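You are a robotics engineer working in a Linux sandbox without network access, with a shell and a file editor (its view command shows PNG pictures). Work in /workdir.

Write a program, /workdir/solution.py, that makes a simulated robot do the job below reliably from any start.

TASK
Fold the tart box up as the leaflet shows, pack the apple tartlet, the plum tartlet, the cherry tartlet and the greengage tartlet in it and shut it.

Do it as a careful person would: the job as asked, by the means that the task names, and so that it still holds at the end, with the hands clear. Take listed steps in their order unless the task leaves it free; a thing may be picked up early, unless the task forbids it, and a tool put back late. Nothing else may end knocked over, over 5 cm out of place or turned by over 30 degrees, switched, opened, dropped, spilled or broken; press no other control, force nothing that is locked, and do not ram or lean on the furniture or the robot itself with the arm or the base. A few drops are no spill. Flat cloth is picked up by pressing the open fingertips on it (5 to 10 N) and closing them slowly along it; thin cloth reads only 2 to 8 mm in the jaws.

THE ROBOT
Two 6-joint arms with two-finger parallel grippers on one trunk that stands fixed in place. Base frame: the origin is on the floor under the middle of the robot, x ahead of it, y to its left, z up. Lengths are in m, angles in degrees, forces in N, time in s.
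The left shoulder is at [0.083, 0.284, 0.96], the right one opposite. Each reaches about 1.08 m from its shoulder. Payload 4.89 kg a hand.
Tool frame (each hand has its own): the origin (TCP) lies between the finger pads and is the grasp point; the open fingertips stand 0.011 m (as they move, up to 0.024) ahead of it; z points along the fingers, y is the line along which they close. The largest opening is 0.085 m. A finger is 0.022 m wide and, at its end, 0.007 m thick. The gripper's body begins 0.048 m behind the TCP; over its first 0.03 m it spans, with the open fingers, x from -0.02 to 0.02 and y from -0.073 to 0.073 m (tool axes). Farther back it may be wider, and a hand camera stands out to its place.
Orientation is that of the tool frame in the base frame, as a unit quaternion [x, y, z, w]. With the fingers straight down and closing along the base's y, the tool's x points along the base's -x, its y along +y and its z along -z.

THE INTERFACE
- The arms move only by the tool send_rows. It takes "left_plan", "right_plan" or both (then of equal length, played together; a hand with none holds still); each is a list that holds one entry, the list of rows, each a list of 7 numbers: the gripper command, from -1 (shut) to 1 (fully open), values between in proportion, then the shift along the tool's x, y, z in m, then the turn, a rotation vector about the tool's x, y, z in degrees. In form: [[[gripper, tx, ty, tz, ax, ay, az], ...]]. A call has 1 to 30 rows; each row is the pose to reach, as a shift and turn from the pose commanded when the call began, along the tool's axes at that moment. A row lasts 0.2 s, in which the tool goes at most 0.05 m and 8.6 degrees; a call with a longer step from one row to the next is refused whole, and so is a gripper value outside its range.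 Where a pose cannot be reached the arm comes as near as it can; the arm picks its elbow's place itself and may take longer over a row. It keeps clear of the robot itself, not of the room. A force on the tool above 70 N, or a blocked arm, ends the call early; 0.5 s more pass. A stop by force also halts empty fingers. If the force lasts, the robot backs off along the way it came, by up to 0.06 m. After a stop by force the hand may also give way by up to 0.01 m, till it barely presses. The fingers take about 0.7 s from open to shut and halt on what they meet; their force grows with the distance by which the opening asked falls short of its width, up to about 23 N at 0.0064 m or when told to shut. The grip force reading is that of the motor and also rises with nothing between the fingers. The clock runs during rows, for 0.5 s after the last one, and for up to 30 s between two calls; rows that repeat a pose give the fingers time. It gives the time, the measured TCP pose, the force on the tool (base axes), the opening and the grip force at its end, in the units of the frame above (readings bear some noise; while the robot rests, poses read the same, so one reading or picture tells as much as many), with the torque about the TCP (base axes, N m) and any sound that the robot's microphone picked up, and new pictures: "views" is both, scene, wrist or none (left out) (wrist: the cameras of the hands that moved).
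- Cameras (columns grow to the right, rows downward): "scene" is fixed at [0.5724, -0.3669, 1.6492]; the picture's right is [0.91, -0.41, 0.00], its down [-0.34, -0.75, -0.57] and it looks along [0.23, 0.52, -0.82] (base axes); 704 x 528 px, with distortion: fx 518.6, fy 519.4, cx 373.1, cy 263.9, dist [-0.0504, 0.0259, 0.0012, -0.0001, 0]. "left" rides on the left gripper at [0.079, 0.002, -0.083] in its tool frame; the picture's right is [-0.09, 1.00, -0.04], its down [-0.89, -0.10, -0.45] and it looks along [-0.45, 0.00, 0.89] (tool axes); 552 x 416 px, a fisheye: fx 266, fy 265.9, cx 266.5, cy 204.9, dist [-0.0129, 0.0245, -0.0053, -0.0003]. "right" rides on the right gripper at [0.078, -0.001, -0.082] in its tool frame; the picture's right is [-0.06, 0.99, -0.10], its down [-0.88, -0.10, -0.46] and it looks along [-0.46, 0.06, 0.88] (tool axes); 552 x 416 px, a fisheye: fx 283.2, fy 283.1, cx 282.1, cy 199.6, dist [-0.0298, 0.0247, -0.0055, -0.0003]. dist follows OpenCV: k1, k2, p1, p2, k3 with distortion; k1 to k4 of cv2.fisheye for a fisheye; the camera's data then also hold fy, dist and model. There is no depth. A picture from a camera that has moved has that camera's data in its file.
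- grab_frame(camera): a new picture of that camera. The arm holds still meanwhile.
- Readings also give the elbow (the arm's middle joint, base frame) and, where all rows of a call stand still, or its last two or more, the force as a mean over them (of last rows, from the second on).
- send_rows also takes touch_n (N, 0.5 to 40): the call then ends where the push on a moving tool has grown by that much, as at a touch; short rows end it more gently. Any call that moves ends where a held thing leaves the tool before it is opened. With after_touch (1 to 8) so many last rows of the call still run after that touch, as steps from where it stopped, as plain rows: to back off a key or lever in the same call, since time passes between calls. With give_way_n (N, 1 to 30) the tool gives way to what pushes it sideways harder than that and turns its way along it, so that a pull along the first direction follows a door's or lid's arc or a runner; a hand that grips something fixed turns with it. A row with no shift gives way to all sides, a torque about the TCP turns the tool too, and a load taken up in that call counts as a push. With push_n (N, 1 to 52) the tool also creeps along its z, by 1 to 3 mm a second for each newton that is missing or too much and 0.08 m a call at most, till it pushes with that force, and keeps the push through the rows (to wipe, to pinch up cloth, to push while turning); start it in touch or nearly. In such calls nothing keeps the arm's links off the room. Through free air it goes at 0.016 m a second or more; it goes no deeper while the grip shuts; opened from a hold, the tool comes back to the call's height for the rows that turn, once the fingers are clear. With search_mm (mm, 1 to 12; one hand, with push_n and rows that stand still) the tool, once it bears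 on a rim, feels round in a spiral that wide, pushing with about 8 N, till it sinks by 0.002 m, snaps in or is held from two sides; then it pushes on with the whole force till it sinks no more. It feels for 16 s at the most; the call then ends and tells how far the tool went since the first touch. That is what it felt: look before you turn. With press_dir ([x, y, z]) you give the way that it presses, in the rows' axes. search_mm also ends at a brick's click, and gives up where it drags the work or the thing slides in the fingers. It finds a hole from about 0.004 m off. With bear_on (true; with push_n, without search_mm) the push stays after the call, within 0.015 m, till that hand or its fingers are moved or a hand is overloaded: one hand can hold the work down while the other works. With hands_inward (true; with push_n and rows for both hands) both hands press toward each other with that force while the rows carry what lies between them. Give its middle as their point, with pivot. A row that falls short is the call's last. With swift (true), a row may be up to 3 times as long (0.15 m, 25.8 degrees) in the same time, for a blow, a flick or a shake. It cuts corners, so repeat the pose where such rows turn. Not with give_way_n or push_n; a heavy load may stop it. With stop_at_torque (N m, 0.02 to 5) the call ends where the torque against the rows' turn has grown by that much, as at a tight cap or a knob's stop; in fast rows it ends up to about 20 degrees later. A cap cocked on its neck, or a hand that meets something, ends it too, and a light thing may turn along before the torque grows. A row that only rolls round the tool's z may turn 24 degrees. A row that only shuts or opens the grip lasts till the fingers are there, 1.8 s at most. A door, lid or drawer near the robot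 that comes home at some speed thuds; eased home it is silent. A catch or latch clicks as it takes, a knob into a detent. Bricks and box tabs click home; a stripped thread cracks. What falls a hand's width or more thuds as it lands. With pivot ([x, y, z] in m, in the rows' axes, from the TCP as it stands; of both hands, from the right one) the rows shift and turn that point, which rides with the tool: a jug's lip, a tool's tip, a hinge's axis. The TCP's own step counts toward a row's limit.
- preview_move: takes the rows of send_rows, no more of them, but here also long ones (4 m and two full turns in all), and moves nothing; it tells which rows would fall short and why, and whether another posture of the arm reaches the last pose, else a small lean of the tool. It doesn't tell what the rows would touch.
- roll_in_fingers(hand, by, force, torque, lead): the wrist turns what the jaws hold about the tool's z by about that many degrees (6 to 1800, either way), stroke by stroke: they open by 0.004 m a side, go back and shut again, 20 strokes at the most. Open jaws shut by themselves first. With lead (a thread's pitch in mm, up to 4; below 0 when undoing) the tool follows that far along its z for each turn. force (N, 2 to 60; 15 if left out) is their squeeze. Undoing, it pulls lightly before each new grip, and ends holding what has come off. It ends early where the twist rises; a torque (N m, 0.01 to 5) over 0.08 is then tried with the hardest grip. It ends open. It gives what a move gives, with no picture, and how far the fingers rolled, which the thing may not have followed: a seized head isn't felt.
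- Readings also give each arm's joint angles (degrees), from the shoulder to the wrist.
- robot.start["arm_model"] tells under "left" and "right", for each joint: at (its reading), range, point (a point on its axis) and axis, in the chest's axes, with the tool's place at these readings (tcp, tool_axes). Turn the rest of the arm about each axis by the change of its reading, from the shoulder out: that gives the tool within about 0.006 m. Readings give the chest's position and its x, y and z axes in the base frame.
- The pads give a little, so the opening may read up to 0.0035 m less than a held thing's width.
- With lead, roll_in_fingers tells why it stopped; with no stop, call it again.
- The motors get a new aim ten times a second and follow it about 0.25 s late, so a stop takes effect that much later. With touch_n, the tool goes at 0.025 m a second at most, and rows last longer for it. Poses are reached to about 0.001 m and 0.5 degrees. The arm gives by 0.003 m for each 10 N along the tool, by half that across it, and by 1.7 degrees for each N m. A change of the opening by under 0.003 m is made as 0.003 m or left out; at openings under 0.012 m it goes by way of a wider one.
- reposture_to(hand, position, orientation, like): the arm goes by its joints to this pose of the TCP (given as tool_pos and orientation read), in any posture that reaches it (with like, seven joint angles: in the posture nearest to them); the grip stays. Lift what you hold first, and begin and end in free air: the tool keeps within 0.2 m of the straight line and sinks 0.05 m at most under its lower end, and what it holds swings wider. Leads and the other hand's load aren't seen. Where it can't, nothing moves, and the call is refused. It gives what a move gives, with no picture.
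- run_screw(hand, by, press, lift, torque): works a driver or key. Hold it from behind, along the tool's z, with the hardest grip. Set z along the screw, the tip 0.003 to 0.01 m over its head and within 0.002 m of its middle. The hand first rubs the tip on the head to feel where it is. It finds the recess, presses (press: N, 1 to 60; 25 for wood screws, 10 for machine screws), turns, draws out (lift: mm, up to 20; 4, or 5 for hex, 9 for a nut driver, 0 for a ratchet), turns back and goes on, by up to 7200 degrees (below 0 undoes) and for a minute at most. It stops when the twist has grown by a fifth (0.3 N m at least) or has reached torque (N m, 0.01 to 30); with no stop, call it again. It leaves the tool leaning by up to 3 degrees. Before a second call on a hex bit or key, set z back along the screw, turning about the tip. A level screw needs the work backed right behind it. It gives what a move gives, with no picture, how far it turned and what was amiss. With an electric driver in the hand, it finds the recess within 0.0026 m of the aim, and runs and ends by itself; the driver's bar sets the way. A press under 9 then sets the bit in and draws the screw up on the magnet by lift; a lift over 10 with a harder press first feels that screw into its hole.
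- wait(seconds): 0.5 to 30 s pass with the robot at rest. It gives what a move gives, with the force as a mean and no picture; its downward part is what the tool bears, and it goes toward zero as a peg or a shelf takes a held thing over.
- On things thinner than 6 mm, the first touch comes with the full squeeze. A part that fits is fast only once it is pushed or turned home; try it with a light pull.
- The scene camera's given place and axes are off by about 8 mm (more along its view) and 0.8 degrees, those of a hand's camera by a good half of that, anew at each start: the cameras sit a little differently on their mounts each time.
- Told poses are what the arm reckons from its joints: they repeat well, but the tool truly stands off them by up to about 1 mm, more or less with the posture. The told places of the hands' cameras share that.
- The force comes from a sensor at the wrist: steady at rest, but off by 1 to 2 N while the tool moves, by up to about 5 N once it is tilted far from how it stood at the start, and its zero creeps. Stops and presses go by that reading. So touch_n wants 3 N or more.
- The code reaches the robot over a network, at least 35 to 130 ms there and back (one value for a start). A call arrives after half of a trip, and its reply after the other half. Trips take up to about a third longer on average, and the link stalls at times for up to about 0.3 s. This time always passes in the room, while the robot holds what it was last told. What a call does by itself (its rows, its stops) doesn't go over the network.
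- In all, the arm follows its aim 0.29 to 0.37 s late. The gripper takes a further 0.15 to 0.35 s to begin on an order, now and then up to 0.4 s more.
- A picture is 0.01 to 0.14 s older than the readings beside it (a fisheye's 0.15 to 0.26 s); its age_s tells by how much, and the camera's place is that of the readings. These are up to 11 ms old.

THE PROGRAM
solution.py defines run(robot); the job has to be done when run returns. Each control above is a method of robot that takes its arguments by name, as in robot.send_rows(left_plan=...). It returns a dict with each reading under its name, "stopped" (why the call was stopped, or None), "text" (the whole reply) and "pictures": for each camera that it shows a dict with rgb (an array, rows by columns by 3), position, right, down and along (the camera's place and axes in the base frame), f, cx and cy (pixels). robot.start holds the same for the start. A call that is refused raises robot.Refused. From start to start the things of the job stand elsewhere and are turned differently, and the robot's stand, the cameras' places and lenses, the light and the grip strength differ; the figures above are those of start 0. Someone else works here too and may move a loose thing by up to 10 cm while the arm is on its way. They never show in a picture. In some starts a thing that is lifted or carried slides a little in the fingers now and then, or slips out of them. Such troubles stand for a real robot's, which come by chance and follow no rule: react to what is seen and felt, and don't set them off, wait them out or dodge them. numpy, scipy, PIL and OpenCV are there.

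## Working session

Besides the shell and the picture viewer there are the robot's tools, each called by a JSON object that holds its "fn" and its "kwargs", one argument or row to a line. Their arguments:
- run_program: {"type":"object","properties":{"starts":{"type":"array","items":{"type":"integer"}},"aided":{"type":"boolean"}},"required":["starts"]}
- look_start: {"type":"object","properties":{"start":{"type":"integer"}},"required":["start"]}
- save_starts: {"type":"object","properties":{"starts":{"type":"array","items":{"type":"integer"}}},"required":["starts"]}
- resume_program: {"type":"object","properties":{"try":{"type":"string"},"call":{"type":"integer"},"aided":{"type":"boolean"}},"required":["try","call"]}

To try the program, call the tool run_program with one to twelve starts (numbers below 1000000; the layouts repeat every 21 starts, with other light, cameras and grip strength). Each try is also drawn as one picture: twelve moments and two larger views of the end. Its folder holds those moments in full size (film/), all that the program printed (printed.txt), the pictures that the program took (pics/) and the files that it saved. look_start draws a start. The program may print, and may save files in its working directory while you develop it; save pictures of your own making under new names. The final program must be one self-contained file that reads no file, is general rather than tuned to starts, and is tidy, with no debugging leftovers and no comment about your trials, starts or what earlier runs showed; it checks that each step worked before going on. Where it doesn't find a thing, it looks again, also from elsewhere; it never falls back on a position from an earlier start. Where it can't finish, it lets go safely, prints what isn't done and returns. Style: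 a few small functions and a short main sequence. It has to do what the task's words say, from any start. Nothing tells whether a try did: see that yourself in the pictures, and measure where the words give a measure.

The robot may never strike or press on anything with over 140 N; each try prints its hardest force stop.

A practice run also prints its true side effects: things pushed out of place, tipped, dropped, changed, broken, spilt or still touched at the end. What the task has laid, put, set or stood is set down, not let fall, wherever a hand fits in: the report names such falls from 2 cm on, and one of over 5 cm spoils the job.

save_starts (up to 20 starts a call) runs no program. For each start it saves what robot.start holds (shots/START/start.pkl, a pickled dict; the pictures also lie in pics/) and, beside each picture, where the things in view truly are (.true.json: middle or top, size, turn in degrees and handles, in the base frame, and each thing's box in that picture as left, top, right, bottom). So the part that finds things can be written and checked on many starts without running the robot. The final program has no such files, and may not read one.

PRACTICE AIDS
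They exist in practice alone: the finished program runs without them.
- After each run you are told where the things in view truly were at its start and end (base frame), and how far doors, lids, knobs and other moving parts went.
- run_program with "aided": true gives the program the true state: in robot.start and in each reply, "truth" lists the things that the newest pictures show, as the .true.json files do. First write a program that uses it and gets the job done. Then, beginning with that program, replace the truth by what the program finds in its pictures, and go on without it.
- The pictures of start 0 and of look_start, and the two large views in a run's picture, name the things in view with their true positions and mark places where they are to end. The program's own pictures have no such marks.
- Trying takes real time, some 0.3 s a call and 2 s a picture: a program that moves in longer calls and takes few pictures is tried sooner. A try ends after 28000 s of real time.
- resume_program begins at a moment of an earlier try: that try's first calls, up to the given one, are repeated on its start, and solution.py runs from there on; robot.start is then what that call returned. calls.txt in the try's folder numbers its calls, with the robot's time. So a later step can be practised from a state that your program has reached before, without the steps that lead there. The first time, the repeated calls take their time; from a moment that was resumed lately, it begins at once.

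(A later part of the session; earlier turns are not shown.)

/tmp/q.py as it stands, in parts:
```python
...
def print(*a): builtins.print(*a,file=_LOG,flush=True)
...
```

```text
truly, parts that move: tart box left side turns from 90 (shut) to 0 (open) degrees: -0 at the start, -0 to 150.2 on the way, 89.6 at the end; tart box left back ear turns from 90 (shut) to 0 (open) degrees: 0 at the start, -42.3 to 147.3 on the way, 89.4 at the end; tart box left front ear turns from 90 (shut) to 0 (open) degrees: -0 at the start, -42.3 to 143.2 on the way, 89.6 at the end; tart box inner wall turns from 90 (shut) to 0 (open) degrees: 0 at the start, 0 to 128.5 on the way, 87.6 at the end; tart box left lid wing turns from 90 (shut) to 0 (open) degrees: 0 at the start, 0 to 153 on the way, 89.7 at the end; tart box back wall turns from 90 (shut) to 0 (open) degrees: -0 at the start, -0.1 to 90.5 on the way, 87.6 at the end; tart box wall top turns from 90 (shut) to 0 (open) degrees: -0 at the start, -0 to 92.7 on the way, 91.6 at the end; tart box front wall turns from 90 (shut) to 0 (open) degrees: -0 at the start, -0 to 90.5 on the way, 89.4 at the end
The box is folded, packed and shut.

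start 105: the program ran to its end; ended at 1051 s after 396 calls; force stops 0; side effects: none; picture: runs/086_start105/film.png
truly, at the start (base frame, m): tart box middle [0.833, 0.425, 0.74], turned -178.0 degrees; apple tartlet middle [0.957, -0.135, 0.761], turned -59.0 degrees; tart box inside top [0.833, 0.423, 0.742], turned -178.0 degrees; plum tartlet middle [0.842, -0.204, 0.761], turned -137.0 degrees; cherry tartlet middle [0.939, -0.215, 0.761], turned 58.0 degrees; greengage tartlet middle [0.892, -0.118, 0.761], turned -175.0 degrees; tart box right side middle [0.728, 0.422, 0.74], turned to -0.0 degrees (shut 90.0, open 0.0); tart box right front ear middle [0.725, 0.532, 0.74], turned to -0.0 degrees (shut 90.0, open 0.0); tart box right back ear middle [0.731, 0.313, 0.74], turned to 0.0 degrees (shut 90.0, open 0.0); tart box front wall middle [0.83, 0.535, 0.74], turned to -0.0 degrees (shut 90.0, open 0.0); tart box back wall middle [0.836, 0.315, 0.74], turned to -0.0 degrees (shut 90.0, open 0.0); tart box wall top middle [0.829, 0.564, 0.74], turned to -0.0 degrees (shut 90.0, open 0.0); tart box right lid wing middle [0.744, 0.205, 0.74], turned to 0.0 degrees (shut 90.0, open 0.0); tart box inner wall middle [0.828, 0.592, 0.74], turned to 0.0 degrees (shut 90.0, open 0.0); tart box lid middle [0.839, 0.211, 0.74], turned to 0.0 degrees (shut 90.0, open 0.0); tart box left side middle [0.937, 0.428, 0.74], turned to -0.0 degrees (shut 90.0, open 0.0)
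truly, at the end (base frame, m): tart box middle [0.779, 0.089, 0.74], turned 1.0 degrees; tart box inside top [0.779, 0.091, 0.742], turned 1.0 degrees; cherry tartlet middle [0.81, 0.123, 0.752], turned -62.0 degrees; greengage tartlet middle [0.748, 0.06, 0.752], turned -83.0 degrees; tart box lid middle [0.779, 0.096, 0.79], turned to 93.6 degrees (shut 90.0, open 0.0); tart box wall top middle [0.781, 0.008, 0.791], turned to 92.4 degrees (shut 90.0, open 0.0); tart box lid flap middle [0.78, 0.017, 0.767], turned to 86.2 degrees (shut 90.0, open 0.0); tart box right lid wing middle [0.854, 0.095, 0.77], turned to 88.2 degrees (shut 90.0, open 0.0); tart box inner wall middle [0.78, 0.012, 0.766], turned to 86.8 degrees (shut 90.0, open 0.0); tart box front wall middle [0.781, 0.005, 0.766], turned to 89.5 degrees (shut 90.0, open 0.0); tart box right side middle [0.858, 0.091, 0.766], turned to 89.7 degrees (shut 90.0, open 0.0); tart box left front ear middle [0.731, 0.007, 0.766], turned to 89.6 degrees (shut 90.0, open 0.0); tart box left lid wing middle [0.704, 0.092, 0.77], turned to 88.9 degrees (shut 90.0, open 0.0); tart box left side middle [0.7, 0.088, 0.766], turned to 89.6 degrees (shut 90.0, open 0.0); tart box right back ear middle [0.828, 0.171, 0.766], turned to 89.4 degrees (shut 90.0, open 0.0); tart box back wall middle [0.778, 0.174, 0.766], turned to 87.6 degrees (shut 90.0, open 0.0)
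truly, parts that move: tart box right side turns from 90 (shut) to 0 (open) degrees: -0 at the start, -0 to 146.5 on the way, 89.7 at the end; tart box right front ear turns from 90 (shut) to 0 (open) degrees: -0 at the start, -27.9 to 144.9 on the way, 89.6 at the end; tart box right back ear turns from 90 (shut) to 0 (open) degrees: 0 at the start, -27.9 to 148.1 on the way, 89.4 at the end; tart box front wall turns from 90 (shut) to 0 (open) degrees: -0 at the start, -0 to 90.6 on the way, 89.5 at the end; tart box back wall turns from 90 (shut) to 0 (open) degrees: -0 at the start, -0.1 to 90.5 on the way, 87.6 at the end; tart box wall top turns from 90 (shut) to 0 (open) degrees: -0 at the start, -0 to 93.9 on the way, 92.4 at the end; tart box right lid wing turns from 90 (shut) to 0 (open) degrees: 0 at the start, 0 to 150.6 on the way, 88.2 at the end; tart box inner wall turns from 90 (shut) to 0 (open) degrees: 0 at the start, 0 to 127.2 on the way, 86.8 at the end
The box is folded, packed and shut.

start 106: the program ran to its end; ended at 904 s after 357 calls; force stops 0; side effects: none; picture: runs/086_start106/film.png
truly, at the start (base frame, m): tart box middle [0.801, 0.138, 0.748], turned -11.0 degrees; apple tartlet middle [0.872, -0.252, 0.768], turned -177.0 degrees; tart box inside top [0.801, 0.139, 0.75], turned -11.0 degrees; plum tartlet middle [0.765, -0.242, 0.768], turned 140.0 degrees; cherry tartlet middle [0.813, -0.329, 0.768], turned 28.0 degrees; greengage tartlet middle [0.815, -0.16, 0.768], turned -129.0 degrees; pastry board middle [0.817, -0.24, 0.753], turned -43.0 degrees; tart box left front ear middle [0.677, 0.049, 0.748], turned to -0.0 degrees (shut 90.0, open 0.0); tart box left side middle [0.698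, 0.157, 0.748], turned to -0.0 degrees (shut 90.0, open 0.0); tart box left back ear middle [0.719, 0.265, 0.748], turned to 0.0 degrees (shut 90.0, open 0.0); tart box front wall middle [0.78, 0.03, 0.748], turned to -0.0 degrees (shut 90.0, open 0.0); tart box wall top middle [0.775, 0.001, 0.748], turned to -0.0 degrees (shut 90.0, open 0.0); tart box inner wall middle [0.769, -0.027, 0.748], turned to -0.0 degrees (shut 90.0, open 0.0); tart box back wall middle [0.821, 0.245, 0.748], turned to -0.0 degrees (shut 90.0, open 0.0)
truly, at the end (base frame, m): tart box middle [0.704, 0.125, 0.748], turned 2.0 degrees; tart box inside top [0.704, 0.126, 0.75], turned 2.0 degrees; tart box lid middle [0.703, 0.132, 0.796], turned to 94.7 degrees (shut 90.0, open 0.0); tart box wall top middle [0.706, 0.044, 0.799], turned to 92.5 degrees (shut 90.0, open 0.0); tart box inner wall middle [0.706, 0.048, 0.774], turned to 86.7 degrees (shut 90.0, open 0.0); tart box right lid wing middle [0.778, 0.132, 0.776], turned to 88.5 degrees (shut 90.0, open 0.0); tart box lid flap middle [0.706, 0.052, 0.772], turned to 85.0 degrees (shut 90.0, open 0.0); tart box front wall middle [0.707, 0.04, 0.774], turned to 89.5 degrees (shut 90.0, open 0.0); tart box right side middle [0.783, 0.128, 0.774], turned to 89.7 degrees (shut 90.0, open 0.0); tart box left front ear middle [0.657, 0.042, 0.774], turned to 89.6 degrees (shut 90.0, open 0.0); tart box left lid wing middle [0.628, 0.127, 0.776], turned to 88.4 degrees (shut 90.0, open 0.0); tart box left side middle [0.624, 0.122, 0.774], turned to 89.7 degrees (shut 90.0, open 0.0); tart box right back ear middle [0.751, 0.207, 0.774], turned to 89.5 degrees (shut 90.0, open 0.0); tart box back wall middle [0.701, 0.21, 0.774],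 turned to 87.7 degrees (shut 90.0, open 0.0); tart box left back ear middle [0.65, 0.204, 0.774], turned to 89.5 degrees (shut 90.0, open 0.0); leaflet middle [1.08, 0.116, 0.879], turned -83.0 degrees
truly, parts that move: tart box left front ear turns from 90 (shut) to 0 (open) degrees: -0 at the start, -42.7 to 145.5 on the way, 89.6 at the end; tart box left side turns from 90 (shut) to 0 (open) degrees: -0 at the start, -0 to 150.3 on the way, 89.7 at the end; tart box left back ear turns from 90 (shut) to 0 (open) degrees: 0 at the start, -42.7 to 145.7 on the way, 89.5 at the end; tart box front wall turns from 90 (shut) to 0 (open) degrees: -0 at the start, -0 to 90.5 on the way, 89.5 at the end; tart box wall top turns from 90 (shut) to 0 (open) degrees: -0 at the start, -0 to 94 on the way, 92.5 at the end; tart box inner wall turns from 90 (shut) to 0 (open) degrees: -0 at the start, -0 to 130 on the way, 86.7 at the end; tart box back wall turns from 90 (shut) to 0 (open) degrees: -0 at the start, -0.1 to 90.5 on the way, 87.7 at the end; tart box left lid wing turns from 90 (shut) to 0 (open) degrees: 0 at the start, 0 to 150.8 on the way, 88.4 at the end
The box is folded, packed and shut.

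start 107: the program ran to its end; ended at 837 s after 322 calls; force stops 0; side effects: none; picture: runs/086_start107/film.png
truly, at the start (base frame, m): tart box middle [0.796, 0.131, 0.747], turned 15.0 degrees; apple tartlet middle [0.872, -0.261, 0.769], turned 123.0 degrees; tart box inside top [0.796, 0.133, 0.748], turned 15.0 degrees; plum tartlet middle [0.818, -0.388, 0.769], turned 68.0 degrees; cherry tartlet middle [0.898, -0.338, 0.769], turned -4.0 degrees; greengage tartlet middle [0.785, -0.304, 0.769], turned 113.0 degrees; tart box left side middle [0.696, 0.103, 0.747], turned to -0.0 degrees (shut 90.0, open 0.0); tart box left back ear middle [0.667, 0.208, 0.747], turned to 0.0 degrees (shut 90.0, open 0.0); tart box left front ear middle [0.725, -0.003, 0.747], turned to -0.0 degrees (shut 90.0, open 0.0); pastry board middle [0.859, -0.312, 0.752], turned -66.0 degrees; tart box left lid wing middle [0.648, 0.315, 0.747], turned to 0.0 degrees (shut 90.0, open 0.0); tart box back wall middle [0.767, 0.237, 0.747], turned to -0.0 degrees (shut 90.0, open 0.0); tart box front wall middle [0.826, 0.025, 0.747], turned to -0.0 degrees (shut 90.0, open 0.0); tart box lid middle [0.739, 0.337, 0.747], turned to 0.0 degrees (shut 90.0, open 0.0); tart box wall top middle [0.833, -0.003, 0.747], turned to -0.0 degrees (shut 90.0, open 0.0); tart box inner wall middle [0.841, -0.03, 0.747], turned to 0.0 degrees (shut 90.0, open 0.0)
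truly, at the end (base frame, m): tart box middle [0.765, 0.06, 0.747], turned -3.0 degrees; apple tartlet middle [0.799, 0.092, 0.759], turned -30.0 degrees; tart box inside top [0.765, 0.062, 0.748], turned -3.0 degrees; tart box lid middle [0.765, 0.065, 0.794], turned to 92.0 degrees (shut 90.0, open 0.0); tart box wall top middle [0.76, -0.021, 0.798], turned to 89.1 degrees (shut 90.0, open 0.0); tart box inner wall middle [0.761, -0.017, 0.773], turned to 90.1 degrees (shut 90.0, open 0.0); tart box lid flap middle [0.761, -0.014, 0.77], turned to 88.3 degrees (shut 90.0, open 0.0); tart box right lid wing middle [0.84, 0.058, 0.775], turned to 88.0 degrees (shut 90.0, open 0.0); tart box front wall middle [0.76, -0.024, 0.772], turned to 89.4 degrees (shut 90.0, open 0.0); tart box right front ear middle [0.81, -0.024, 0.773], turned to 89.6 degrees (shut 90.0, open 0.0); tart box right side middle [0.844, 0.055, 0.772], turned to 89.5 degrees (shut 90.0, open 0.0); tart box left front ear middle [0.711, -0.018, 0.773], turned to 89.6 degrees (shut 90.0, open 0.0); tart box left lid wing middle [0.691, 0.067, 0.775], turned to 88.6 degrees (shut 90.0, open 0.0); tart box left side middle [0.686, 0.065, 0.772], turned to 89.5 degrees (shut 90.0, open 0.0); tart box back wall middle [0.77, 0.144, 0.772], turned to 90.4 degrees (shut 90.0, open 0.0); tart box right back ear middle [0.821, 0.138, 0.773], turned to 90.0 degrees (shut 90.0, open 0.0)
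truly, parts that move: tart box left side turns from 90 (shut) to 0 (open) degrees: -0 at the start, -0 to 149 on the way, 89.5 at the end; tart box left back ear turns from 90 (shut) to 0 (open) degrees: 0 at the start, -37.1 to 149.5 on the way, 90 at the end; tart box left front ear turns from 90 (shut) to 0 (open) degrees: -0 at the start, -37.1 to 144.5 on the way, 89.6 at the end; tart box left lid wing turns from 90 (shut) to 0 (open) degrees: 0 at the start, 0 to 151.2 on the way, 88.6 at the end; tart box back wall turns from 90 (shut) to 0 (open) degrees: -0 at the start, -0.1 to 90.5 on the way, 90.4 at the end; tart box front wall turns from 90 (shut) to 0 (open) degrees: -0 at the start, -0 to 90.6 on the way, 89.4 at the end; tart box lid turns from 90 (shut) to 0 (open) degrees: 0 at the start, -0.5 to 92 on the way, 92 at the end; tart box wall top turns from 90 (shut) to 0 (open) degrees: -0 at the start, -0 to 90.3 on the way, 89.1 at the end
The box is folded, packed and shut.

start 108: the program ran to its end; ended at 927 s after 361 calls; force stops 0; side effects: none; picture: runs/086_start108/film.png
truly, at the start (base frame, m): tart box middle [0.806, -0.045, 0.743], turned 47.0 degrees; apple tartlet middle [0.753, -0.342, 0.765], turned -92.0 degrees; tart box inside top [0.805, -0.044, 0.745], turned 47.0 degrees; plum tartlet middle [0.718, -0.234, 0.765], turned 122.0 degrees; cherry tartlet middle [0.643, -0.266, 0.765], turned -14.0 degrees; greengage tartlet middle [0.664, -0.351, 0.765], turned 101.0 degrees; tart box lid middle [0.65, 0.102, 0.743], turned to -0.0 degrees (shut 90.0, open 0.0); tart box left lid wing middle [0.583, 0.036, 0.743], turned to 0.0 degrees (shut 90.0, open 0.0); tart box back wall middle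 [0.726, 0.03, 0.743], turned to -0.0 degrees (shut 90.0, open 0.0); pastry board middle [0.705, -0.287, 0.748], turned -166.0 degrees; tart box left back ear middle [0.655, -0.046, 0.743], turned to 0.0 degrees (shut 90.0, open 0.0); tart box lid flap middle [0.578, 0.171, 0.743], turned to -0.0 degrees (shut 90.0, open 0.0); tart box right lid wing middle [0.713, 0.173, 0.743], turned to 0.0 degrees (shut 90.0, open 0.0); tart box right back ear middle [0.798, 0.106, 0.743], turned to 0.0 degrees (shut 90.0, open 0.0); tart box left side middle [0.734, -0.121, 0.743], turned to -0.0 degrees (shut 90.0, open 0.0); tart box right side middle [0.878, 0.031, 0.743], turned to -0.0 degrees (shut 90.0, open 0.0)
truly, at the end (base frame, m): tart box middle [0.752, 0.056, 0.743], turned -2.0 degrees; tart box inside top [0.752, 0.057, 0.745], turned -2.0 degrees; tart box lid middle [0.753, 0.063, 0.791], turned to 94.7 degrees (shut 90.0, open 0.0); tart box wall top middle [0.749, -0.025, 0.794], turned to 92.5 degrees (shut 90.0, open 0.0); tart box inner wall middle [0.75, -0.021, 0.769], turned to 86.7 degrees (shut 90.0, open 0.0); tart box lid flap middle [0.75, -0.017, 0.767], turned to 85.0 degrees (shut 90.0, open 0.0); tart box right lid wing middle [0.828, 0.058, 0.771], turned to 88.0 degrees (shut 90.0, open 0.0); tart box front wall middle [0.749, -0.029, 0.769], turned to 89.5 degrees (shut 90.0, open 0.0); tart box right side middle [0.831, 0.053, 0.769], turned to 89.7 degrees (shut 90.0, open 0.0); tart box left front ear middle [0.7, -0.023, 0.769], turned to 89.6 degrees (shut 90.0, open 0.0); tart box left lid wing middle [0.678, 0.063, 0.771], turned to 88.8 degrees (shut 90.0, open 0.0); tart box left side middle [0.673, 0.059, 0.769], turned to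 89.7 degrees (shut 90.0, open 0.0); tart box right back ear middle [0.806, 0.135, 0.769], turned to 89.5 degrees (shut 90.0, open 0.0); tart box back wall middle [0.756, 0.141, 0.769], turned to 87.7 degrees (shut 90.0, open 0.0); tart box left back ear middle [0.705, 0.139, 0.769], turned to 89.5 degrees (shut 90.0, open 0.0); pastry board middle [0.705, -0.287, 0.748], turned -166.0 degrees
truly, parts that move: tart box lid turns from 90 (shut) to 0 (open) degrees: -0 at the start, -0.5 to 94.7 on the way, 94.7 at the end; tart box left lid wing turns from 90 (shut) to 0 (open) degrees: 0 at the start, 0 to 151.3 on the way, 88.8 at the end; tart box back wall turns from 90 (shut) to 0 (open) degrees: -0 at the start, -0.1 to 90.5 on the way, 87.7 at the end; tart box left back ear turns from 90 (shut) to 0 (open) degrees: 0 at the start, -40.7 to 146 on the way, 89.5 at the end; tart box lid flap turns from 90 (shut) to 0 (open) degrees: -0 at the start, -0 to 116.8 on the way, 85 at the end; tart box right lid wing turns from 90 (shut) to 0 (open) degrees: 0 at the start, 0 to 148.7 on the way, 88 at the end; tart box right back ear turns from 90 (shut) to 0 (open) degrees: 0 at the start, -24.4 to 146.4 on the way, 89.5 at the end; tart box left side turns from 90 (shut) to 0 (open) degrees: -0 at the start, -0.7 to 149.8 on the way, 89.7 at the end
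The box is folded, packed and shut.

start 109: the program ran to its end; ended at 862 s after 347 calls; force stops 0; side effects: none; picture: runs/086_start109/film.png
truly, at the start (base frame, m): tart box middle [0.811, 0.059, 0.734], turned -12.0 degrees; apple tartlet middle [0.901, -0.302, 0.754], turned -109.0 degrees; tart box inside top [0.812, 0.061, 0.736], turned -12.0 degrees; plum tartlet middle [0.857, -0.192, 0.754], turned -71.0 degrees; cherry tartlet middle [0.774, -0.299, 0.754], turned 151.0 degrees; greengage tartlet middle [0.766, -0.233, 0.754], turned -67.0 degrees; pastry board middle [0.835, -0.253, 0.738], turned 97.0 degrees; tart box left side middle [0.709, 0.081, 0.734], turned to -0.0 degrees (shut 90.0, open 0.0); tart box left front ear middle [0.686, -0.026, 0.734], turned to -0.0 degrees (shut 90.0, open 0.0); tart box inner wall middle [0.776, -0.104, 0.734], turned to 0.0 degrees (shut 90.0, open 0.0); tart box left back ear middle [0.732, 0.188, 0.734], turned to 0.0 degrees (shut 90.0, open 0.0); tart box wall top middle [0.782, -0.076, 0.734], turned to -0.0 degrees (shut 90.0, open 0.0); tart box front wall middle [0.788, -0.048, 0.734], turned to -0.0 degrees (shut 90.0, open 0.0); tart box back wall middle [0.835, 0.166, 0.734], turned to -0.0 degrees (shut 90.0, open 0.0); tart box left lid wing middle [0.766, 0.292, 0.734], turned to 0.0 degrees (shut 90.0, open 0.0); tart box right front ear middle [0.89, -0.071, 0.734], turned to -0.0 degrees (shut 90.0, open 0.0)
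truly, at the end (base frame, m): tart box middle [0.741, 0.07, 0.734], turned -2.0 degrees; tart box inside top [0.741, 0.072, 0.736], turned -2.0 degrees; tart box lid middle [0.741, 0.075, 0.782], turned to 92.4 degrees (shut 90.0, open 0.0); tart box wall top middle [0.737, -0.011, 0.785], turned to 90.7 degrees (shut 90.0, open 0.0); tart box inner wall middle [0.738, -0.007, 0.76], turned to 88.5 degrees (shut 90.0, open 0.0); tart box lid flap middle [0.738, -0.004, 0.758], turned to 87.8 degrees (shut 90.0, open 0.0); tart box right lid wing middle [0.816, 0.07, 0.762], turned to 88.0 degrees (shut 90.0, open 0.0); tart box front wall middle [0.737, -0.014, 0.76], turned to 89.4 degrees (shut 90.0, open 0.0); tart box right side middle [0.82, 0.067, 0.76], turned to 89.5 degrees (shut 90.0, open 0.0); tart box left front ear middle [0.688, -0.009, 0.76], turned to 89.6 degrees (shut 90.0, open 0.0); tart box left lid wing middle [0.666, 0.076, 0.762], turned to 89.3 degrees (shut 90.0, open 0.0); tart box left side middle [0.661, 0.073, 0.76], turned to 89.5 degrees (shut 90.0, open 0.0); tart box back wall middle [0.744, 0.154, 0.76], turned to 90.0 degrees (shut 90.0, open 0.0); tart box right back ear middle [0.795, 0.149, 0.76], turned to 89.6 degrees (shut 90.0, open 0.0); tart box left back ear middle [0.693, 0.153, 0.76], turned to 89.6 degrees (shut 90.0, open 0.0); pastry board middle [0.835, -0.253, 0.738], turned 97.0 degrees
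truly, parts that move: tart box left side turns from 90 (shut) to 0 (open) degrees: -0 at the start, -1.5 to 148.4 on the way, 89.5 at the end; tart box left front ear turns from 90 (shut) to 0 (open) degrees: -0 at the start, -34.9 to 144.9 on the way, 89.6 at the end; tart box inner wall turns from 90 (shut) to 0 (open) degrees: 0 at the start, 0 to 125.9 on the way, 88.5 at the end; tart box left back ear turns from 90 (shut) to 0 (open) degrees: 0 at the start, -34.8 to 147.9 on the way, 89.6 at the end; tart box wall top turns from 90 (shut) to 0 (open) degrees: -0 at the start, -0 to 92 on the way, 90.7 at the end; tart box front wall turns from 90 (shut) to 0 (open) degrees: -0 at the start, -0 to 90.5 on the way, 89.4 at the end; tart box back wall turns from 90 (shut) to 0 (open) degrees: -0 at the start, -0.3 to 90.5 on the way, 90 at the end; tart box left lid wing turns from 90 (shut) to 0 (open) degrees: 0 at the start, 0 to 152.3 on the way, 89.3 at the end
The box is folded, packed and shut.

start 110: the program ran to its end; ended at 1124 s after 446 calls; force stops 0; side effects: none; picture: runs/086_start110/film.png
truly, at the start (base frame, m): tart box middle [0.812, 0.378, 0.737], turned 23.0 degrees; apple tartlet middle [0.953, 0.02, 0.757], turned 134.0 degrees; tart box inside top [0.812, 0.38, 0.738], turned 23.0 degrees; plum tartlet middle [1.022, 0.0, 0.757], turned -158.0 degrees; cherry tartlet middle [0.903, -0.041, 0.757], turned -2.0 degrees; greengage tartlet middle [0.955, -0.125, 0.757], turned 21.0 degrees; tart box left back ear middle [0.674, 0.439, 0.737], turned to 0.0 degrees (shut 90.0, open 0.0); tart box left side middle [0.716, 0.338, 0.737], turned to -0.0 degrees (shut 90.0, open 0.0); tart box left lid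 wing middle [0.641, 0.542, 0.737], turned to 0.0 degrees (shut 90.0, open 0.0); tart box back wall middle [0.77, 0.48, 0.737], turned to -0.0 degrees (shut 90.0, open 0.0); tart box lid middle [0.729, 0.576, 0.737], turned to -0.0 degrees (shut 90.0, open 0.0); tart box left front ear middle [0.759, 0.237, 0.737], turned to -0.0 degrees (shut 90.0, open 0.0); tart box lid flap middle [0.691, 0.668, 0.737], turned to 0.0 degrees (shut 90.0, open 0.0); tart box front wall middle [0.855, 0.277, 0.737], turned to -0.0 degrees (shut 90.0, open 0.0); tart box right back ear middle [0.866, 0.52, 0.737], turned to 0.0 degrees (shut 90.0, open 0.0); tart box right lid wing middle [0.815, 0.615, 0.737], turned to 0.0 degrees (shut 90.0, open 0.0)
truly, at the end (base frame, m): tart box middle [0.836, 0.186, 0.737], turned 5.0 degrees; tart box inside top [0.836, 0.188, 0.738], turned 5.0 degrees; tart box lid middle [0.836, 0.193, 0.784], turned to 94.3 degrees (shut 90.0, open 0.0); tart box wall top middle [0.844, 0.105, 0.787], turned to 92.4 degrees (shut 90.0, open 0.0); tart box inner wall middle [0.843, 0.109, 0.762], turned to 86.8 degrees (shut 90.0, open 0.0); tart box lid flap middle [0.843, 0.113, 0.76], turned to 85.5 degrees (shut 90.0, open 0.0); tart box right lid wing middle [0.911, 0.197, 0.764], turned to 88.0 degrees (shut 90.0, open 0.0); tart box front wall middle [0.844, 0.102, 0.762], turned to 89.5 degrees (shut 90.0, open 0.0); tart box right side middle [0.915, 0.193, 0.762], turned to 89.7 degrees (shut 90.0, open 0.0); tart box left front ear middle [0.794, 0.101, 0.762], turned to 89.6 degrees (shut 90.0, open 0.0); tart box left lid wing middle [0.761, 0.183, 0.764], turned to 88.9 degrees (shut 90.0, open 0.0); tart box left side middle [0.757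, 0.179, 0.762], turned to 89.6 degrees (shut 90.0, open 0.0); tart box back wall middle [0.829, 0.271, 0.762], turned to 88.0 degrees (shut 90.0, open 0.0); tart box right back ear middle [0.879, 0.271, 0.762], turned to 89.5 degrees (shut 90.0, open 0.0); tart box left back ear middle [0.779, 0.262, 0.762], turned to 89.5 degrees (shut 90.0, open 0.0); pastry board middle [0.958, -0.037, 0.741], turned -40.0 degrees
truly, parts that move: tart box left back ear turns from 90 (shut) to 0 (open) degrees: 0 at the start, -34.9 to 145.3 on the way, 89.5 at the end; tart box left side turns from 90 (shut) to 0 (open) degrees: -0 at the start, -1.5 to 148.4 on the way, 89.6 at the end; tart box left lid wing turns from 90 (shut) to 0 (open) degrees: 0 at the start, -1.1 to 151.5 on the way, 88.9 at the end; tart box back wall turns from 90 (shut) to 0 (open) degrees: -0 at the start, -0.3 to 90.5 on the way, 88 at the end; tart box lid turns from 90 (shut) to 0 (open) degrees: -0 at the start, -0.5 to 94.3 on the way, 94.3 at the end; tart box left front ear turns from 90 (shut) to 0 (open) degrees: -0 at the start, -34.9 to 144.1 on the way, 89.6 at the end; tart box lid flap turns from 90 (shut) to 0 (open) degrees: 0 at the start, -0.1 to 116.7 on the way, 85.5 at the end; tart box front wall turns from 90 (shut) to 0 (open) degrees: -0 at the start, -0 to 90.5 on the way, 89.5 at the end
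The box is folded, packed and shut.

start 111: the program ran to its end; ended at 849 s after 343 calls; force stops 0; side effects: none; picture: runs/086_start111/film.png
truly, at the start (base frame, m): tart box middle [0.814, 0.111, 0.737], turned 0.0 degrees; apple tartlet middle [0.748, -0.185, 0.758], turned 106.0 degrees; tart box inside top [0.814, 0.113, 0.739], turned 0.0 degrees; plum tartlet middle [0.852, -0.193, 0.758], turned -134.0 degrees; cherry tartlet middle [0.84, -0.28, 0.758], turned 82.0 degrees; greengage tartlet middle [0.753, -0.28, 0.758], turned -70.0 degrees; tart box left back ear middle [0.71, 0.221, 0.737], turned to 0.0 degrees (shut 90.0, open 0.0); tart box left lid wing middle [0.721, 0.329, 0.737], turned to 0.0 degrees (shut 90.0, open 0.0); tart box left side middle [0.709, 0.111, 0.737], turned to -0.0 degrees (shut 90.0, open 0.0); tart box back wall middle [0.814, 0.221, 0.737], turned to -0.0 degrees (shut 90.0, open 0.0); tart box lid middle [0.815, 0.325, 0.737], turned to 0.0 degrees (shut 90.0, open 0.0); tart box left front ear middle [0.708, 0.001, 0.737], turned to -0.0 degrees (shut 90.0, open 0.0); tart box lid flap middle [0.815, 0.425, 0.737], turned to 0.0 degrees (shut 90.0, open 0.0); tart box right back ear middle [0.919, 0.22, 0.737], turned to 0.0 degrees (shut 90.0, open 0.0); pastry board middle [0.805, -0.246, 0.741], turned 6.0 degrees; tart box right lid wing middle [0.909, 0.328, 0.737], turned to 0.0 degrees (shut 90.0, open 0.0)
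truly, at the end (base frame, m): tart box middle [0.789, 0.029, 0.737], turned 2.0 degrees; tart box inside top [0.789, 0.031, 0.739], turned 2.0 degrees; tart box lid middle [0.789, 0.036, 0.785], turned to 94.7 degrees (shut 90.0, open 0.0); tart box wall top middle [0.792, -0.052, 0.788], turned to 92.3 degrees (shut 90.0, open 0.0); tart box inner wall middle [0.792, -0.048, 0.763], turned to 86.9 degrees (shut 90.0, open 0.0); tart box right lid wing middle [0.864, 0.036, 0.765], turned to 89.4 degrees (shut 90.0, open 0.0); tart box lid flap middle [0.792, -0.043, 0.761], turned to 85.0 degrees (shut 90.0, open 0.0); tart box front wall middle [0.792, -0.055, 0.763], turned to 89.5 degrees (shut 90.0, open 0.0); tart box right side middle [0.868, 0.032, 0.763], turned to 89.7 degrees (shut 90.0, open 0.0); tart box left front ear middle [0.742, -0.053, 0.763], turned to 89.6 degrees (shut 90.0, open 0.0); tart box left lid wing middle [0.714, 0.031, 0.765], turned to 89.0 degrees (shut 90.0, open 0.0); tart box left side middle [0.71, 0.026, 0.763], turned to 89.7 degrees (shut 90.0, open 0.0); tart box right back ear middle [0.837, 0.112, 0.763], turned to 89.5 degrees (shut 90.0, open 0.0); tart box back wall middle [0.786, 0.114, 0.763], turned to 87.7 degrees (shut 90.0, open 0.0); tart box left back ear middle [0.736, 0.108, 0.763], turned to 89.5 degrees (shut 90.0, open 0.0); pastry board middle [0.805, -0.246, 0.741], turned 6.0 degrees
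truly, parts that move: tart box left back ear turns from 90 (shut) to 0 (open) degrees: 0 at the start, -42.8 to 146.3 on the way, 89.5 at the end; tart box left lid wing turns from 90 (shut) to 0 (open) degrees: 0 at the start, 0 to 152 on the way, 89 at the end; tart box left side turns from 90 (shut) to 0 (open) degrees: -0 at the start, -0.1 to 150.4 on the way, 89.7 at the end; tart box back wall turns from 90 (shut) to 0 (open) degrees: -0 at the start, -0.1 to 90.5 on the way, 87.7 at the end; tart box lid turns from 90 (shut) to 0 (open) degrees: 0 at the start, -0.5 to 94.7 on the way, 94.7 at the end; tart box left front ear turns from 90 (shut) to 0 (open) degrees: -0 at the start, -42.9 to 146.7 on the way, 89.6 at the end; tart box lid flap turns from 90 (shut) to 0 (open) degrees: 0 at the start, 0 to 115.9 on the way, 85 at the end; tart box right back ear turns from 90 (shut) to 0 (open) degrees: 0 at the start, -26.3 to 147.2 on the way, 89.5 at the end
The box is folded, packed and shut.

start 112: the program ran to its end; ended at 946 s after 367 calls; force stops 0; side effects: none; picture: runs/086_start112/film.png
truly, at the start (base frame, m): tart box middle [0.757, 0.136, 0.75], turned 30.0 degrees; apple tartlet middle [0.98, -0.234, 0.771], turned 63.0 degrees; tart box inside top [0.756, 0.137, 0.751], turned 30.0 degrees; plum tartlet middle [0.997, -0.337, 0.771], turned 178.0 degrees; cherry tartlet middle [0.879, -0.252, 0.771], turned 62.0 degrees; greengage tartlet middle [0.879, -0.333, 0.771], turned -138.0 degrees; tart box left back ear middle [0.612, 0.179, 0.75], turned to 0.0 degrees (shut 90.0, open 0.0); tart box left side middle [0.666, 0.084, 0.75], turned to -0.0 degrees (shut 90.0, open 0.0); tart box left lid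 wing middle [0.567, 0.278, 0.75], turned to 0.0 degrees (shut 90.0, open 0.0); tart box back wall middle [0.703, 0.231, 0.75], turned to -0.0 degrees (shut 90.0, open 0.0); tart box lid middle [0.651, 0.322, 0.75], turned to -0.0 degrees (shut 90.0, open 0.0); tart box left front ear middle [0.72, -0.012, 0.75], turned to -0.0 degrees (shut 90.0, open 0.0); tart box lid flap middle [0.602, 0.409, 0.75], turned to 0.0 degrees (shut 90.0, open 0.0); tart box front wall middle [0.811, 0.04, 0.75], turned to -0.0 degrees (shut 90.0, open 0.0); tart box right back ear middle [0.794, 0.282, 0.75], turned to 0.0 degrees (shut 90.0, open 0.0); tart box right lid wing middle [0.731, 0.371, 0.75], turned to 0.0 degrees (shut 90.0, open 0.0)
truly, at the end (base frame, m): tart box middle [0.704, 0.166, 0.75], turned 0.0 degrees; apple tartlet middle [0.736, 0.2, 0.762], turned 45.0 degrees; tart box inside top [0.704, 0.168, 0.751], turned 0.0 degrees; plum tartlet middle [0.737, 0.136, 0.762], turned 76.0 degrees; tart box lid middle [0.704, 0.173, 0.797], turned to 94.7 degrees (shut 90.0, open 0.0); tart box wall top middle [0.705, 0.085, 0.8], turned to 92.5 degrees (shut 90.0, open 0.0); tart box inner wall middle [0.705, 0.089, 0.775], turned to 86.7 degrees (shut 90.0, open 0.0); tart box right lid wing middle [0.779, 0.171, 0.777], turned to 88.5 degrees (shut 90.0, open 0.0); tart box lid flap middle [0.705, 0.094, 0.773], turned to 85.0 degrees (shut 90.0, open 0.0); tart box front wall middle [0.705, 0.082, 0.775], turned to 89.5 degrees (shut 90.0, open 0.0); tart box right side middle [0.784, 0.167, 0.775], turned to 89.7 degrees (shut 90.0, open 0.0); tart box left front ear middle [0.655, 0.085, 0.775], turned to 89.6 degrees (shut 90.0, open 0.0); tart box left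 lid wing middle [0.63, 0.171, 0.777], turned to 88.7 degrees (shut 90.0, open 0.0); tart box left side middle [0.625, 0.166, 0.775], turned to 89.7 degrees (shut 90.0, open 0.0); tart box right back ear middle [0.755, 0.248, 0.775], turned to 89.5 degrees (shut 90.0, open 0.0); tart box back wall middle [0.704, 0.251, 0.775], turned to 87.7 degrees (shut 90.0, open 0.0)
truly, parts that move: tart box left back ear turns from 90 (shut) to 0 (open) degrees: 0 at the start, -42.8 to 145.2 on the way, 89.5 at the end; tart box left side turns from 90 (shut) to 0 (open) degrees: -0 at the start, -0.1 to 150.4 on the way, 89.7 at the end; tart box left lid wing turns from 90 (shut) to 0 (open) degrees: 0 at the start, 0 to 151.4 on the way, 88.7 at the end; tart box back wall turns from 90 (shut) to 0 (open) degrees: -0 at the start, -0.2 to 90.5 on the way, 87.7 at the end; tart box lid turns from 90 (shut) to 0 (open) degrees: -0 at the start, -0.5 to 94.7 on the way, 94.7 at the end; tart box left front ear turns from 90 (shut) to 0 (open) degrees: -0 at the start, -42.9 to 143.7 on the way, 89.6 at the end; tart box lid flap turns from 90 (shut) to 0 (open) degrees: 0 at the start, 0 to 117.6 on the way, 85 at the end; tart box front wall turns from 90 (shut) to 0 (open) degrees: -0 at the start, -0 to 90.5 on the way, 89.5 at the end
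The box is folded, packed and shut.
```

```bash
cd /workdir && cat > dev/ends.py <<'E'
import glob,sys,cv2,numpy as np
T=[]
for d in sorted(glob.glob(f'runs/{sys.argv[1]}*')):
    f=sorted(glob.glob(d+'/pics/*_right.png'))[-2:]
    im=np.vstack([cv2.resize(cv2.imread(p)[:270,90:450],(240,180),interpolation=cv2.INTER_AREA) for p in f])
    cv2.putText(im,d.split('start')[1],(3,16),0,.6,(0,0,255),2); T.append(im)
T+=[T[0]*0]*(12-len(T))
cv2.imwrite('/tmp/ends.png',np.vstack([np.hstack(T[:6]),np.hstack(T[6:])]))
E
python dev/ends.py 086; cmp solution.py /tmp/final_086.py && echo final
```

```text
final
```

View /tmp/ends.png

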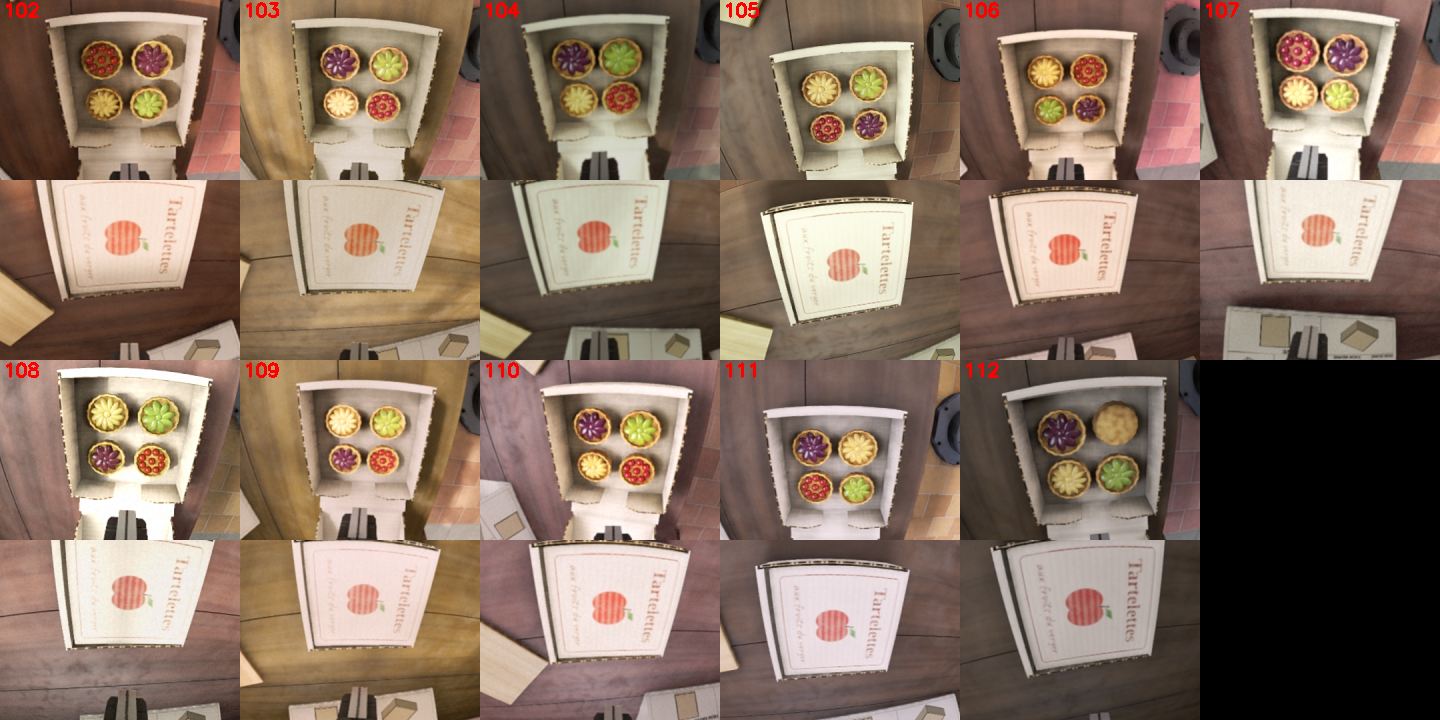

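```bash
cd /workdir && python - <<'E'
import glob,cv2,numpy as np
f=sorted(glob.glob('runs/086_start112/pics/*_right.png')); print([p[-13:-10] for p in f])
f=[p for p in f if int(p[-13:-10])>200][:12]
T=[]
for p in f:
    im=cv2.resize(cv2.imread(p),(414,312),interpolation=cv2.INTER_AREA); cv2.putText(im,p[-13:-10],(3,16),0,.6,(0,0,255),2); T.append(im)
cv2.imwrite('/tmp/t.png',np.vstack([np.hstack(T[i:i+3]) for i in (0,3,6)]))
E
awk '$1>=190 && $1<=262' runs/086_start112/calls.txt | awk '{printf "%s:%s:%s ", $1,$2,substr($4,1,1)} END{print ""}'; ls runs/086_start112/film
```

```text
['000', '003', '005', '024', '025', '100', '101', '149', '157', '230', '231', '232', '262', '263', '264', '289', '290', '295', '296', '297', '298', '334', '335', '336', '361', '362', '363', '364', '389', '391', '398', '415']
190:528.2:s 191:529.3:s 192:533.2:s 193:537.9:s 194:545.7:s 195:547.4:s 196:549.7:s 197:551.4:s 198:552.5:w 199:553.5:w 200:555.2:s 201:556.3:w 202:557.4:w 203:559.0:s 204:560.1:w 205:561.2:w 206:562.4:s 207:563.9:s 208:564.9:w 209:566.0:w 210:567.5:s 211:568.5:w 212:569.6:w 213:576.3:s 214:581.0:s 215:582.1:w 216:583.1:w 217:584.6:s 218:587.5:s 219:589.0:s 220:590.5:s 221:591.6:s 222:596.9:s 223:601.6:s 224:609.4:s 225:611.1:s 226:613.4:s 227:615.1:s 228:616.2:w 229:617.2:w 230:618.9:s 231:620.0:w 232:621.1:w 233:623.2:s 234:624.2:w 235:625.3:w 236:626.8:s 237:627.8:w 238:628.9:w 239:631.2:s 240:635.5:s 241:636.5:w 242:637.6:w 243:639.1:s 244:640.2:s 245:641.7:s 246:643.2:s 247:644.3:s 248:647.2:s 249:654.3:s 250:656.2:s 251:657.7:s 252:658.8:s 253:663.7:s 254:669.3:s 255:677.4:s 256:684.4:s 257:686.1:s 258:688.4:s 259:690.1:s 260:691.2:w 261:692.2:w 262:693.9:s 
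00_0s.png
01_50s.png
02_95s.png
03_129s.png
04_167s.png
05_218s.png
06_309s.png
07_386s.png
08_476s.png
09_588s.png
10_816s.png
11_946s.png
```

View /tmp/t.png

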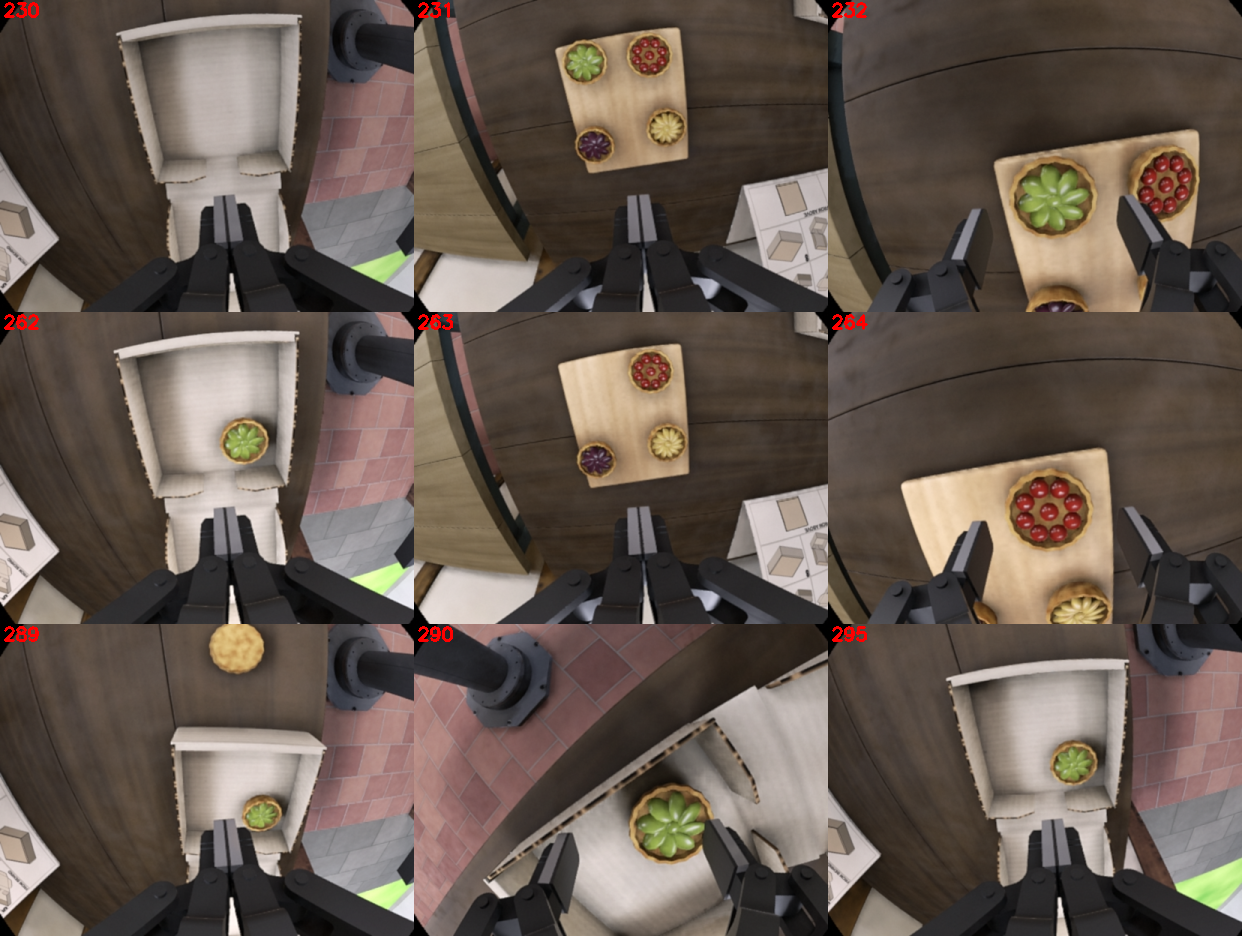

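```bash
cd /workdir && cat > solution.py <<'E'
import numpy as np, pickle
def run(robot):
    r=robot.start
    print(r['stopped'], r['right_tool_pos'], r['right_opening'], r['right_gripper_force'], r['right_wrist_force'])
    for c in ('right','scene'):
        q=robot.grab_frame(camera=c); t=q['truth']; t=t['things'] if isinstance(t,dict) else t
        if c=='right': pickle.dump({**r,**q},open('reply.pkl','wb'))
        print([(x['name'],x['centre'],x.get('tilt')) for x in t if x['name'] in('cherry tartlet','tart box')])
E
```

```text
(no output)
```

{"fn": "resume_program", "kwargs": {
  "try": "086_start112",
  "call": 239,
  "aided": true
}}

```text
start 112: the program ran to its end; ended at 631 s after 2 calls; force stops 0; side effects: cherry tartlet is still touched; picture: runs/087_start112/film.png
truly, at the start (base frame, m): tart box middle [0.757, 0.136, 0.75], turned 30.0 degrees; apple tartlet middle [0.98, -0.234, 0.771], turned 63.0 degrees; tart box inside top [0.756, 0.137, 0.751], turned 30.0 degrees; plum tartlet middle [0.997, -0.337, 0.771], turned 178.0 degrees; cherry tartlet middle [0.879, -0.252, 0.771], turned 62.0 degrees; greengage tartlet middle [0.879, -0.333, 0.771], turned -138.0 degrees; tart box left back ear middle [0.612, 0.179, 0.75], turned to 0.0 degrees (shut 90.0, open 0.0); tart box left side middle [0.666, 0.084, 0.75], turned to -0.0 degrees (shut 90.0, open 0.0); tart box left lid wing middle [0.567, 0.278, 0.75], turned to 0.0 degrees (shut 90.0, open 0.0); tart box back wall middle [0.703, 0.231, 0.75], turned to -0.0 degrees (shut 90.0, open 0.0); tart box lid middle [0.651, 0.322, 0.75], turned to -0.0 degrees (shut 90.0, open 0.0); tart box left front ear middle [0.72, -0.012, 0.75], turned to -0.0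 degrees (shut 90.0, open 0.0); tart box lid flap middle [0.602, 0.409, 0.75], turned to 0.0 degrees (shut 90.0, open 0.0); tart box front wall middle [0.811, 0.04, 0.75], turned to -0.0 degrees (shut 90.0, open 0.0); tart box right back ear middle [0.794, 0.282, 0.75], turned to 0.0 degrees (shut 90.0, open 0.0); tart box right lid wing middle [0.731, 0.371, 0.75], turned to 0.0 degrees (shut 90.0, open 0.0)
truly, at the end (base frame, m): tart box middle [0.726, 0.078, 0.75], turned 1.0 degrees; apple tartlet middle [0.98, -0.234, 0.771], turned 63.0 degrees; tart box inside top [0.726, 0.08, 0.751], turned 1.0 degrees; plum tartlet middle [0.997, -0.337, 0.771], turned 178.0 degrees; cherry tartlet middle [0.827, -0.153, 0.772], turned 91.0 degrees; greengage tartlet middle [0.693, 0.112, 0.762], turned 178.0 degrees; tart box right front ear middle [0.777, -0.002, 0.775], turned to 89.6 degrees (shut 90.0, open 0.0); tart box front wall middle [0.728, -0.006, 0.775], turned to 89.5 degrees (shut 90.0, open 0.0); tart box wall top middle [0.728, -0.003, 0.8], turned to 92.5 degrees (shut 90.0, open 0.0); tart box lid flap middle [0.722, 0.334, 0.883], turned to 68.0 degrees (shut 90.0, open 0.0); tart box inner wall middle [0.727, 0.001, 0.775], turned to 86.6 degrees (shut 90.0, open 0.0); pastry board middle [0.95, -0.284, 0.754], turned 94.0 degrees; tart box left front ear middle [0.678, -0.004, 0.775], turned to 89.6 degrees (shut 90.0, open 0.0); tart box right side middle [0.805, 0.079, 0.775], turned to 89.7 degrees (shut 90.0, open 0.0); tart box lid middle [0.723, 0.272, 0.82], turned to -0.3 degrees (shut 90.0, open 0.0); tart box right lid wing middle [0.798, 0.265, 0.839], turned to 88.6 degrees (shut 90.0, open 0.0)
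truly, parts that move: tart box left back ear turns from 90 (shut) to 0 (open) degrees: 0 at the start, -42.8 to 145.2 on the way, 85.1 at the end; tart box left side turns from 90 (shut) to 0 (open) degrees: -0 at the start, -0.1 to 150.4 on the way, 89.7 at the end; tart box left lid wing turns from 90 (shut) to 0 (open) degrees: 0 at the start, 0 to 151.4 on the way, 88.7 at the end; tart box back wall turns from 90 (shut) to 0 (open) degrees: -0 at the start, -0.2 to 90.5 on the way, 33 at the end; tart box lid turns from 90 (shut) to 0 (open) degrees: -0 at the start, -0.5 to 1.2 on the way, -0.3 at the end; tart box left front ear turns from 90 (shut) to 0 (open) degrees: -0 at the start, -42.9 to 143.7 on the way, 89.6 at the end; tart box lid flap turns from 90 (shut) to 0 (open) degrees: 0 at the start, 0 to 117.6 on the way, 68 at the end; tart box front wall turns from 90 (shut) to 0 (open) degrees: -0 at the start, -0 to 90.5 on the way, 89.5 at the end
stopped in row 9 (right hand): the held thing left the tool; the commanded pose is now the measured one [0.8235, -0.1544, 0.8002] 0.0529 0.2 [-1.9, -0.8, -1.0]
[('tart box', [0.726, 0.078, 0.75], 0), ('cherry tartlet', [0.827, -0.153, 0.772], 0)]
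[('tart box', [0.726, 0.078, 0.75], 0), ('cherry tartlet', [0.827, -0.153, 0.772], 0)]
```

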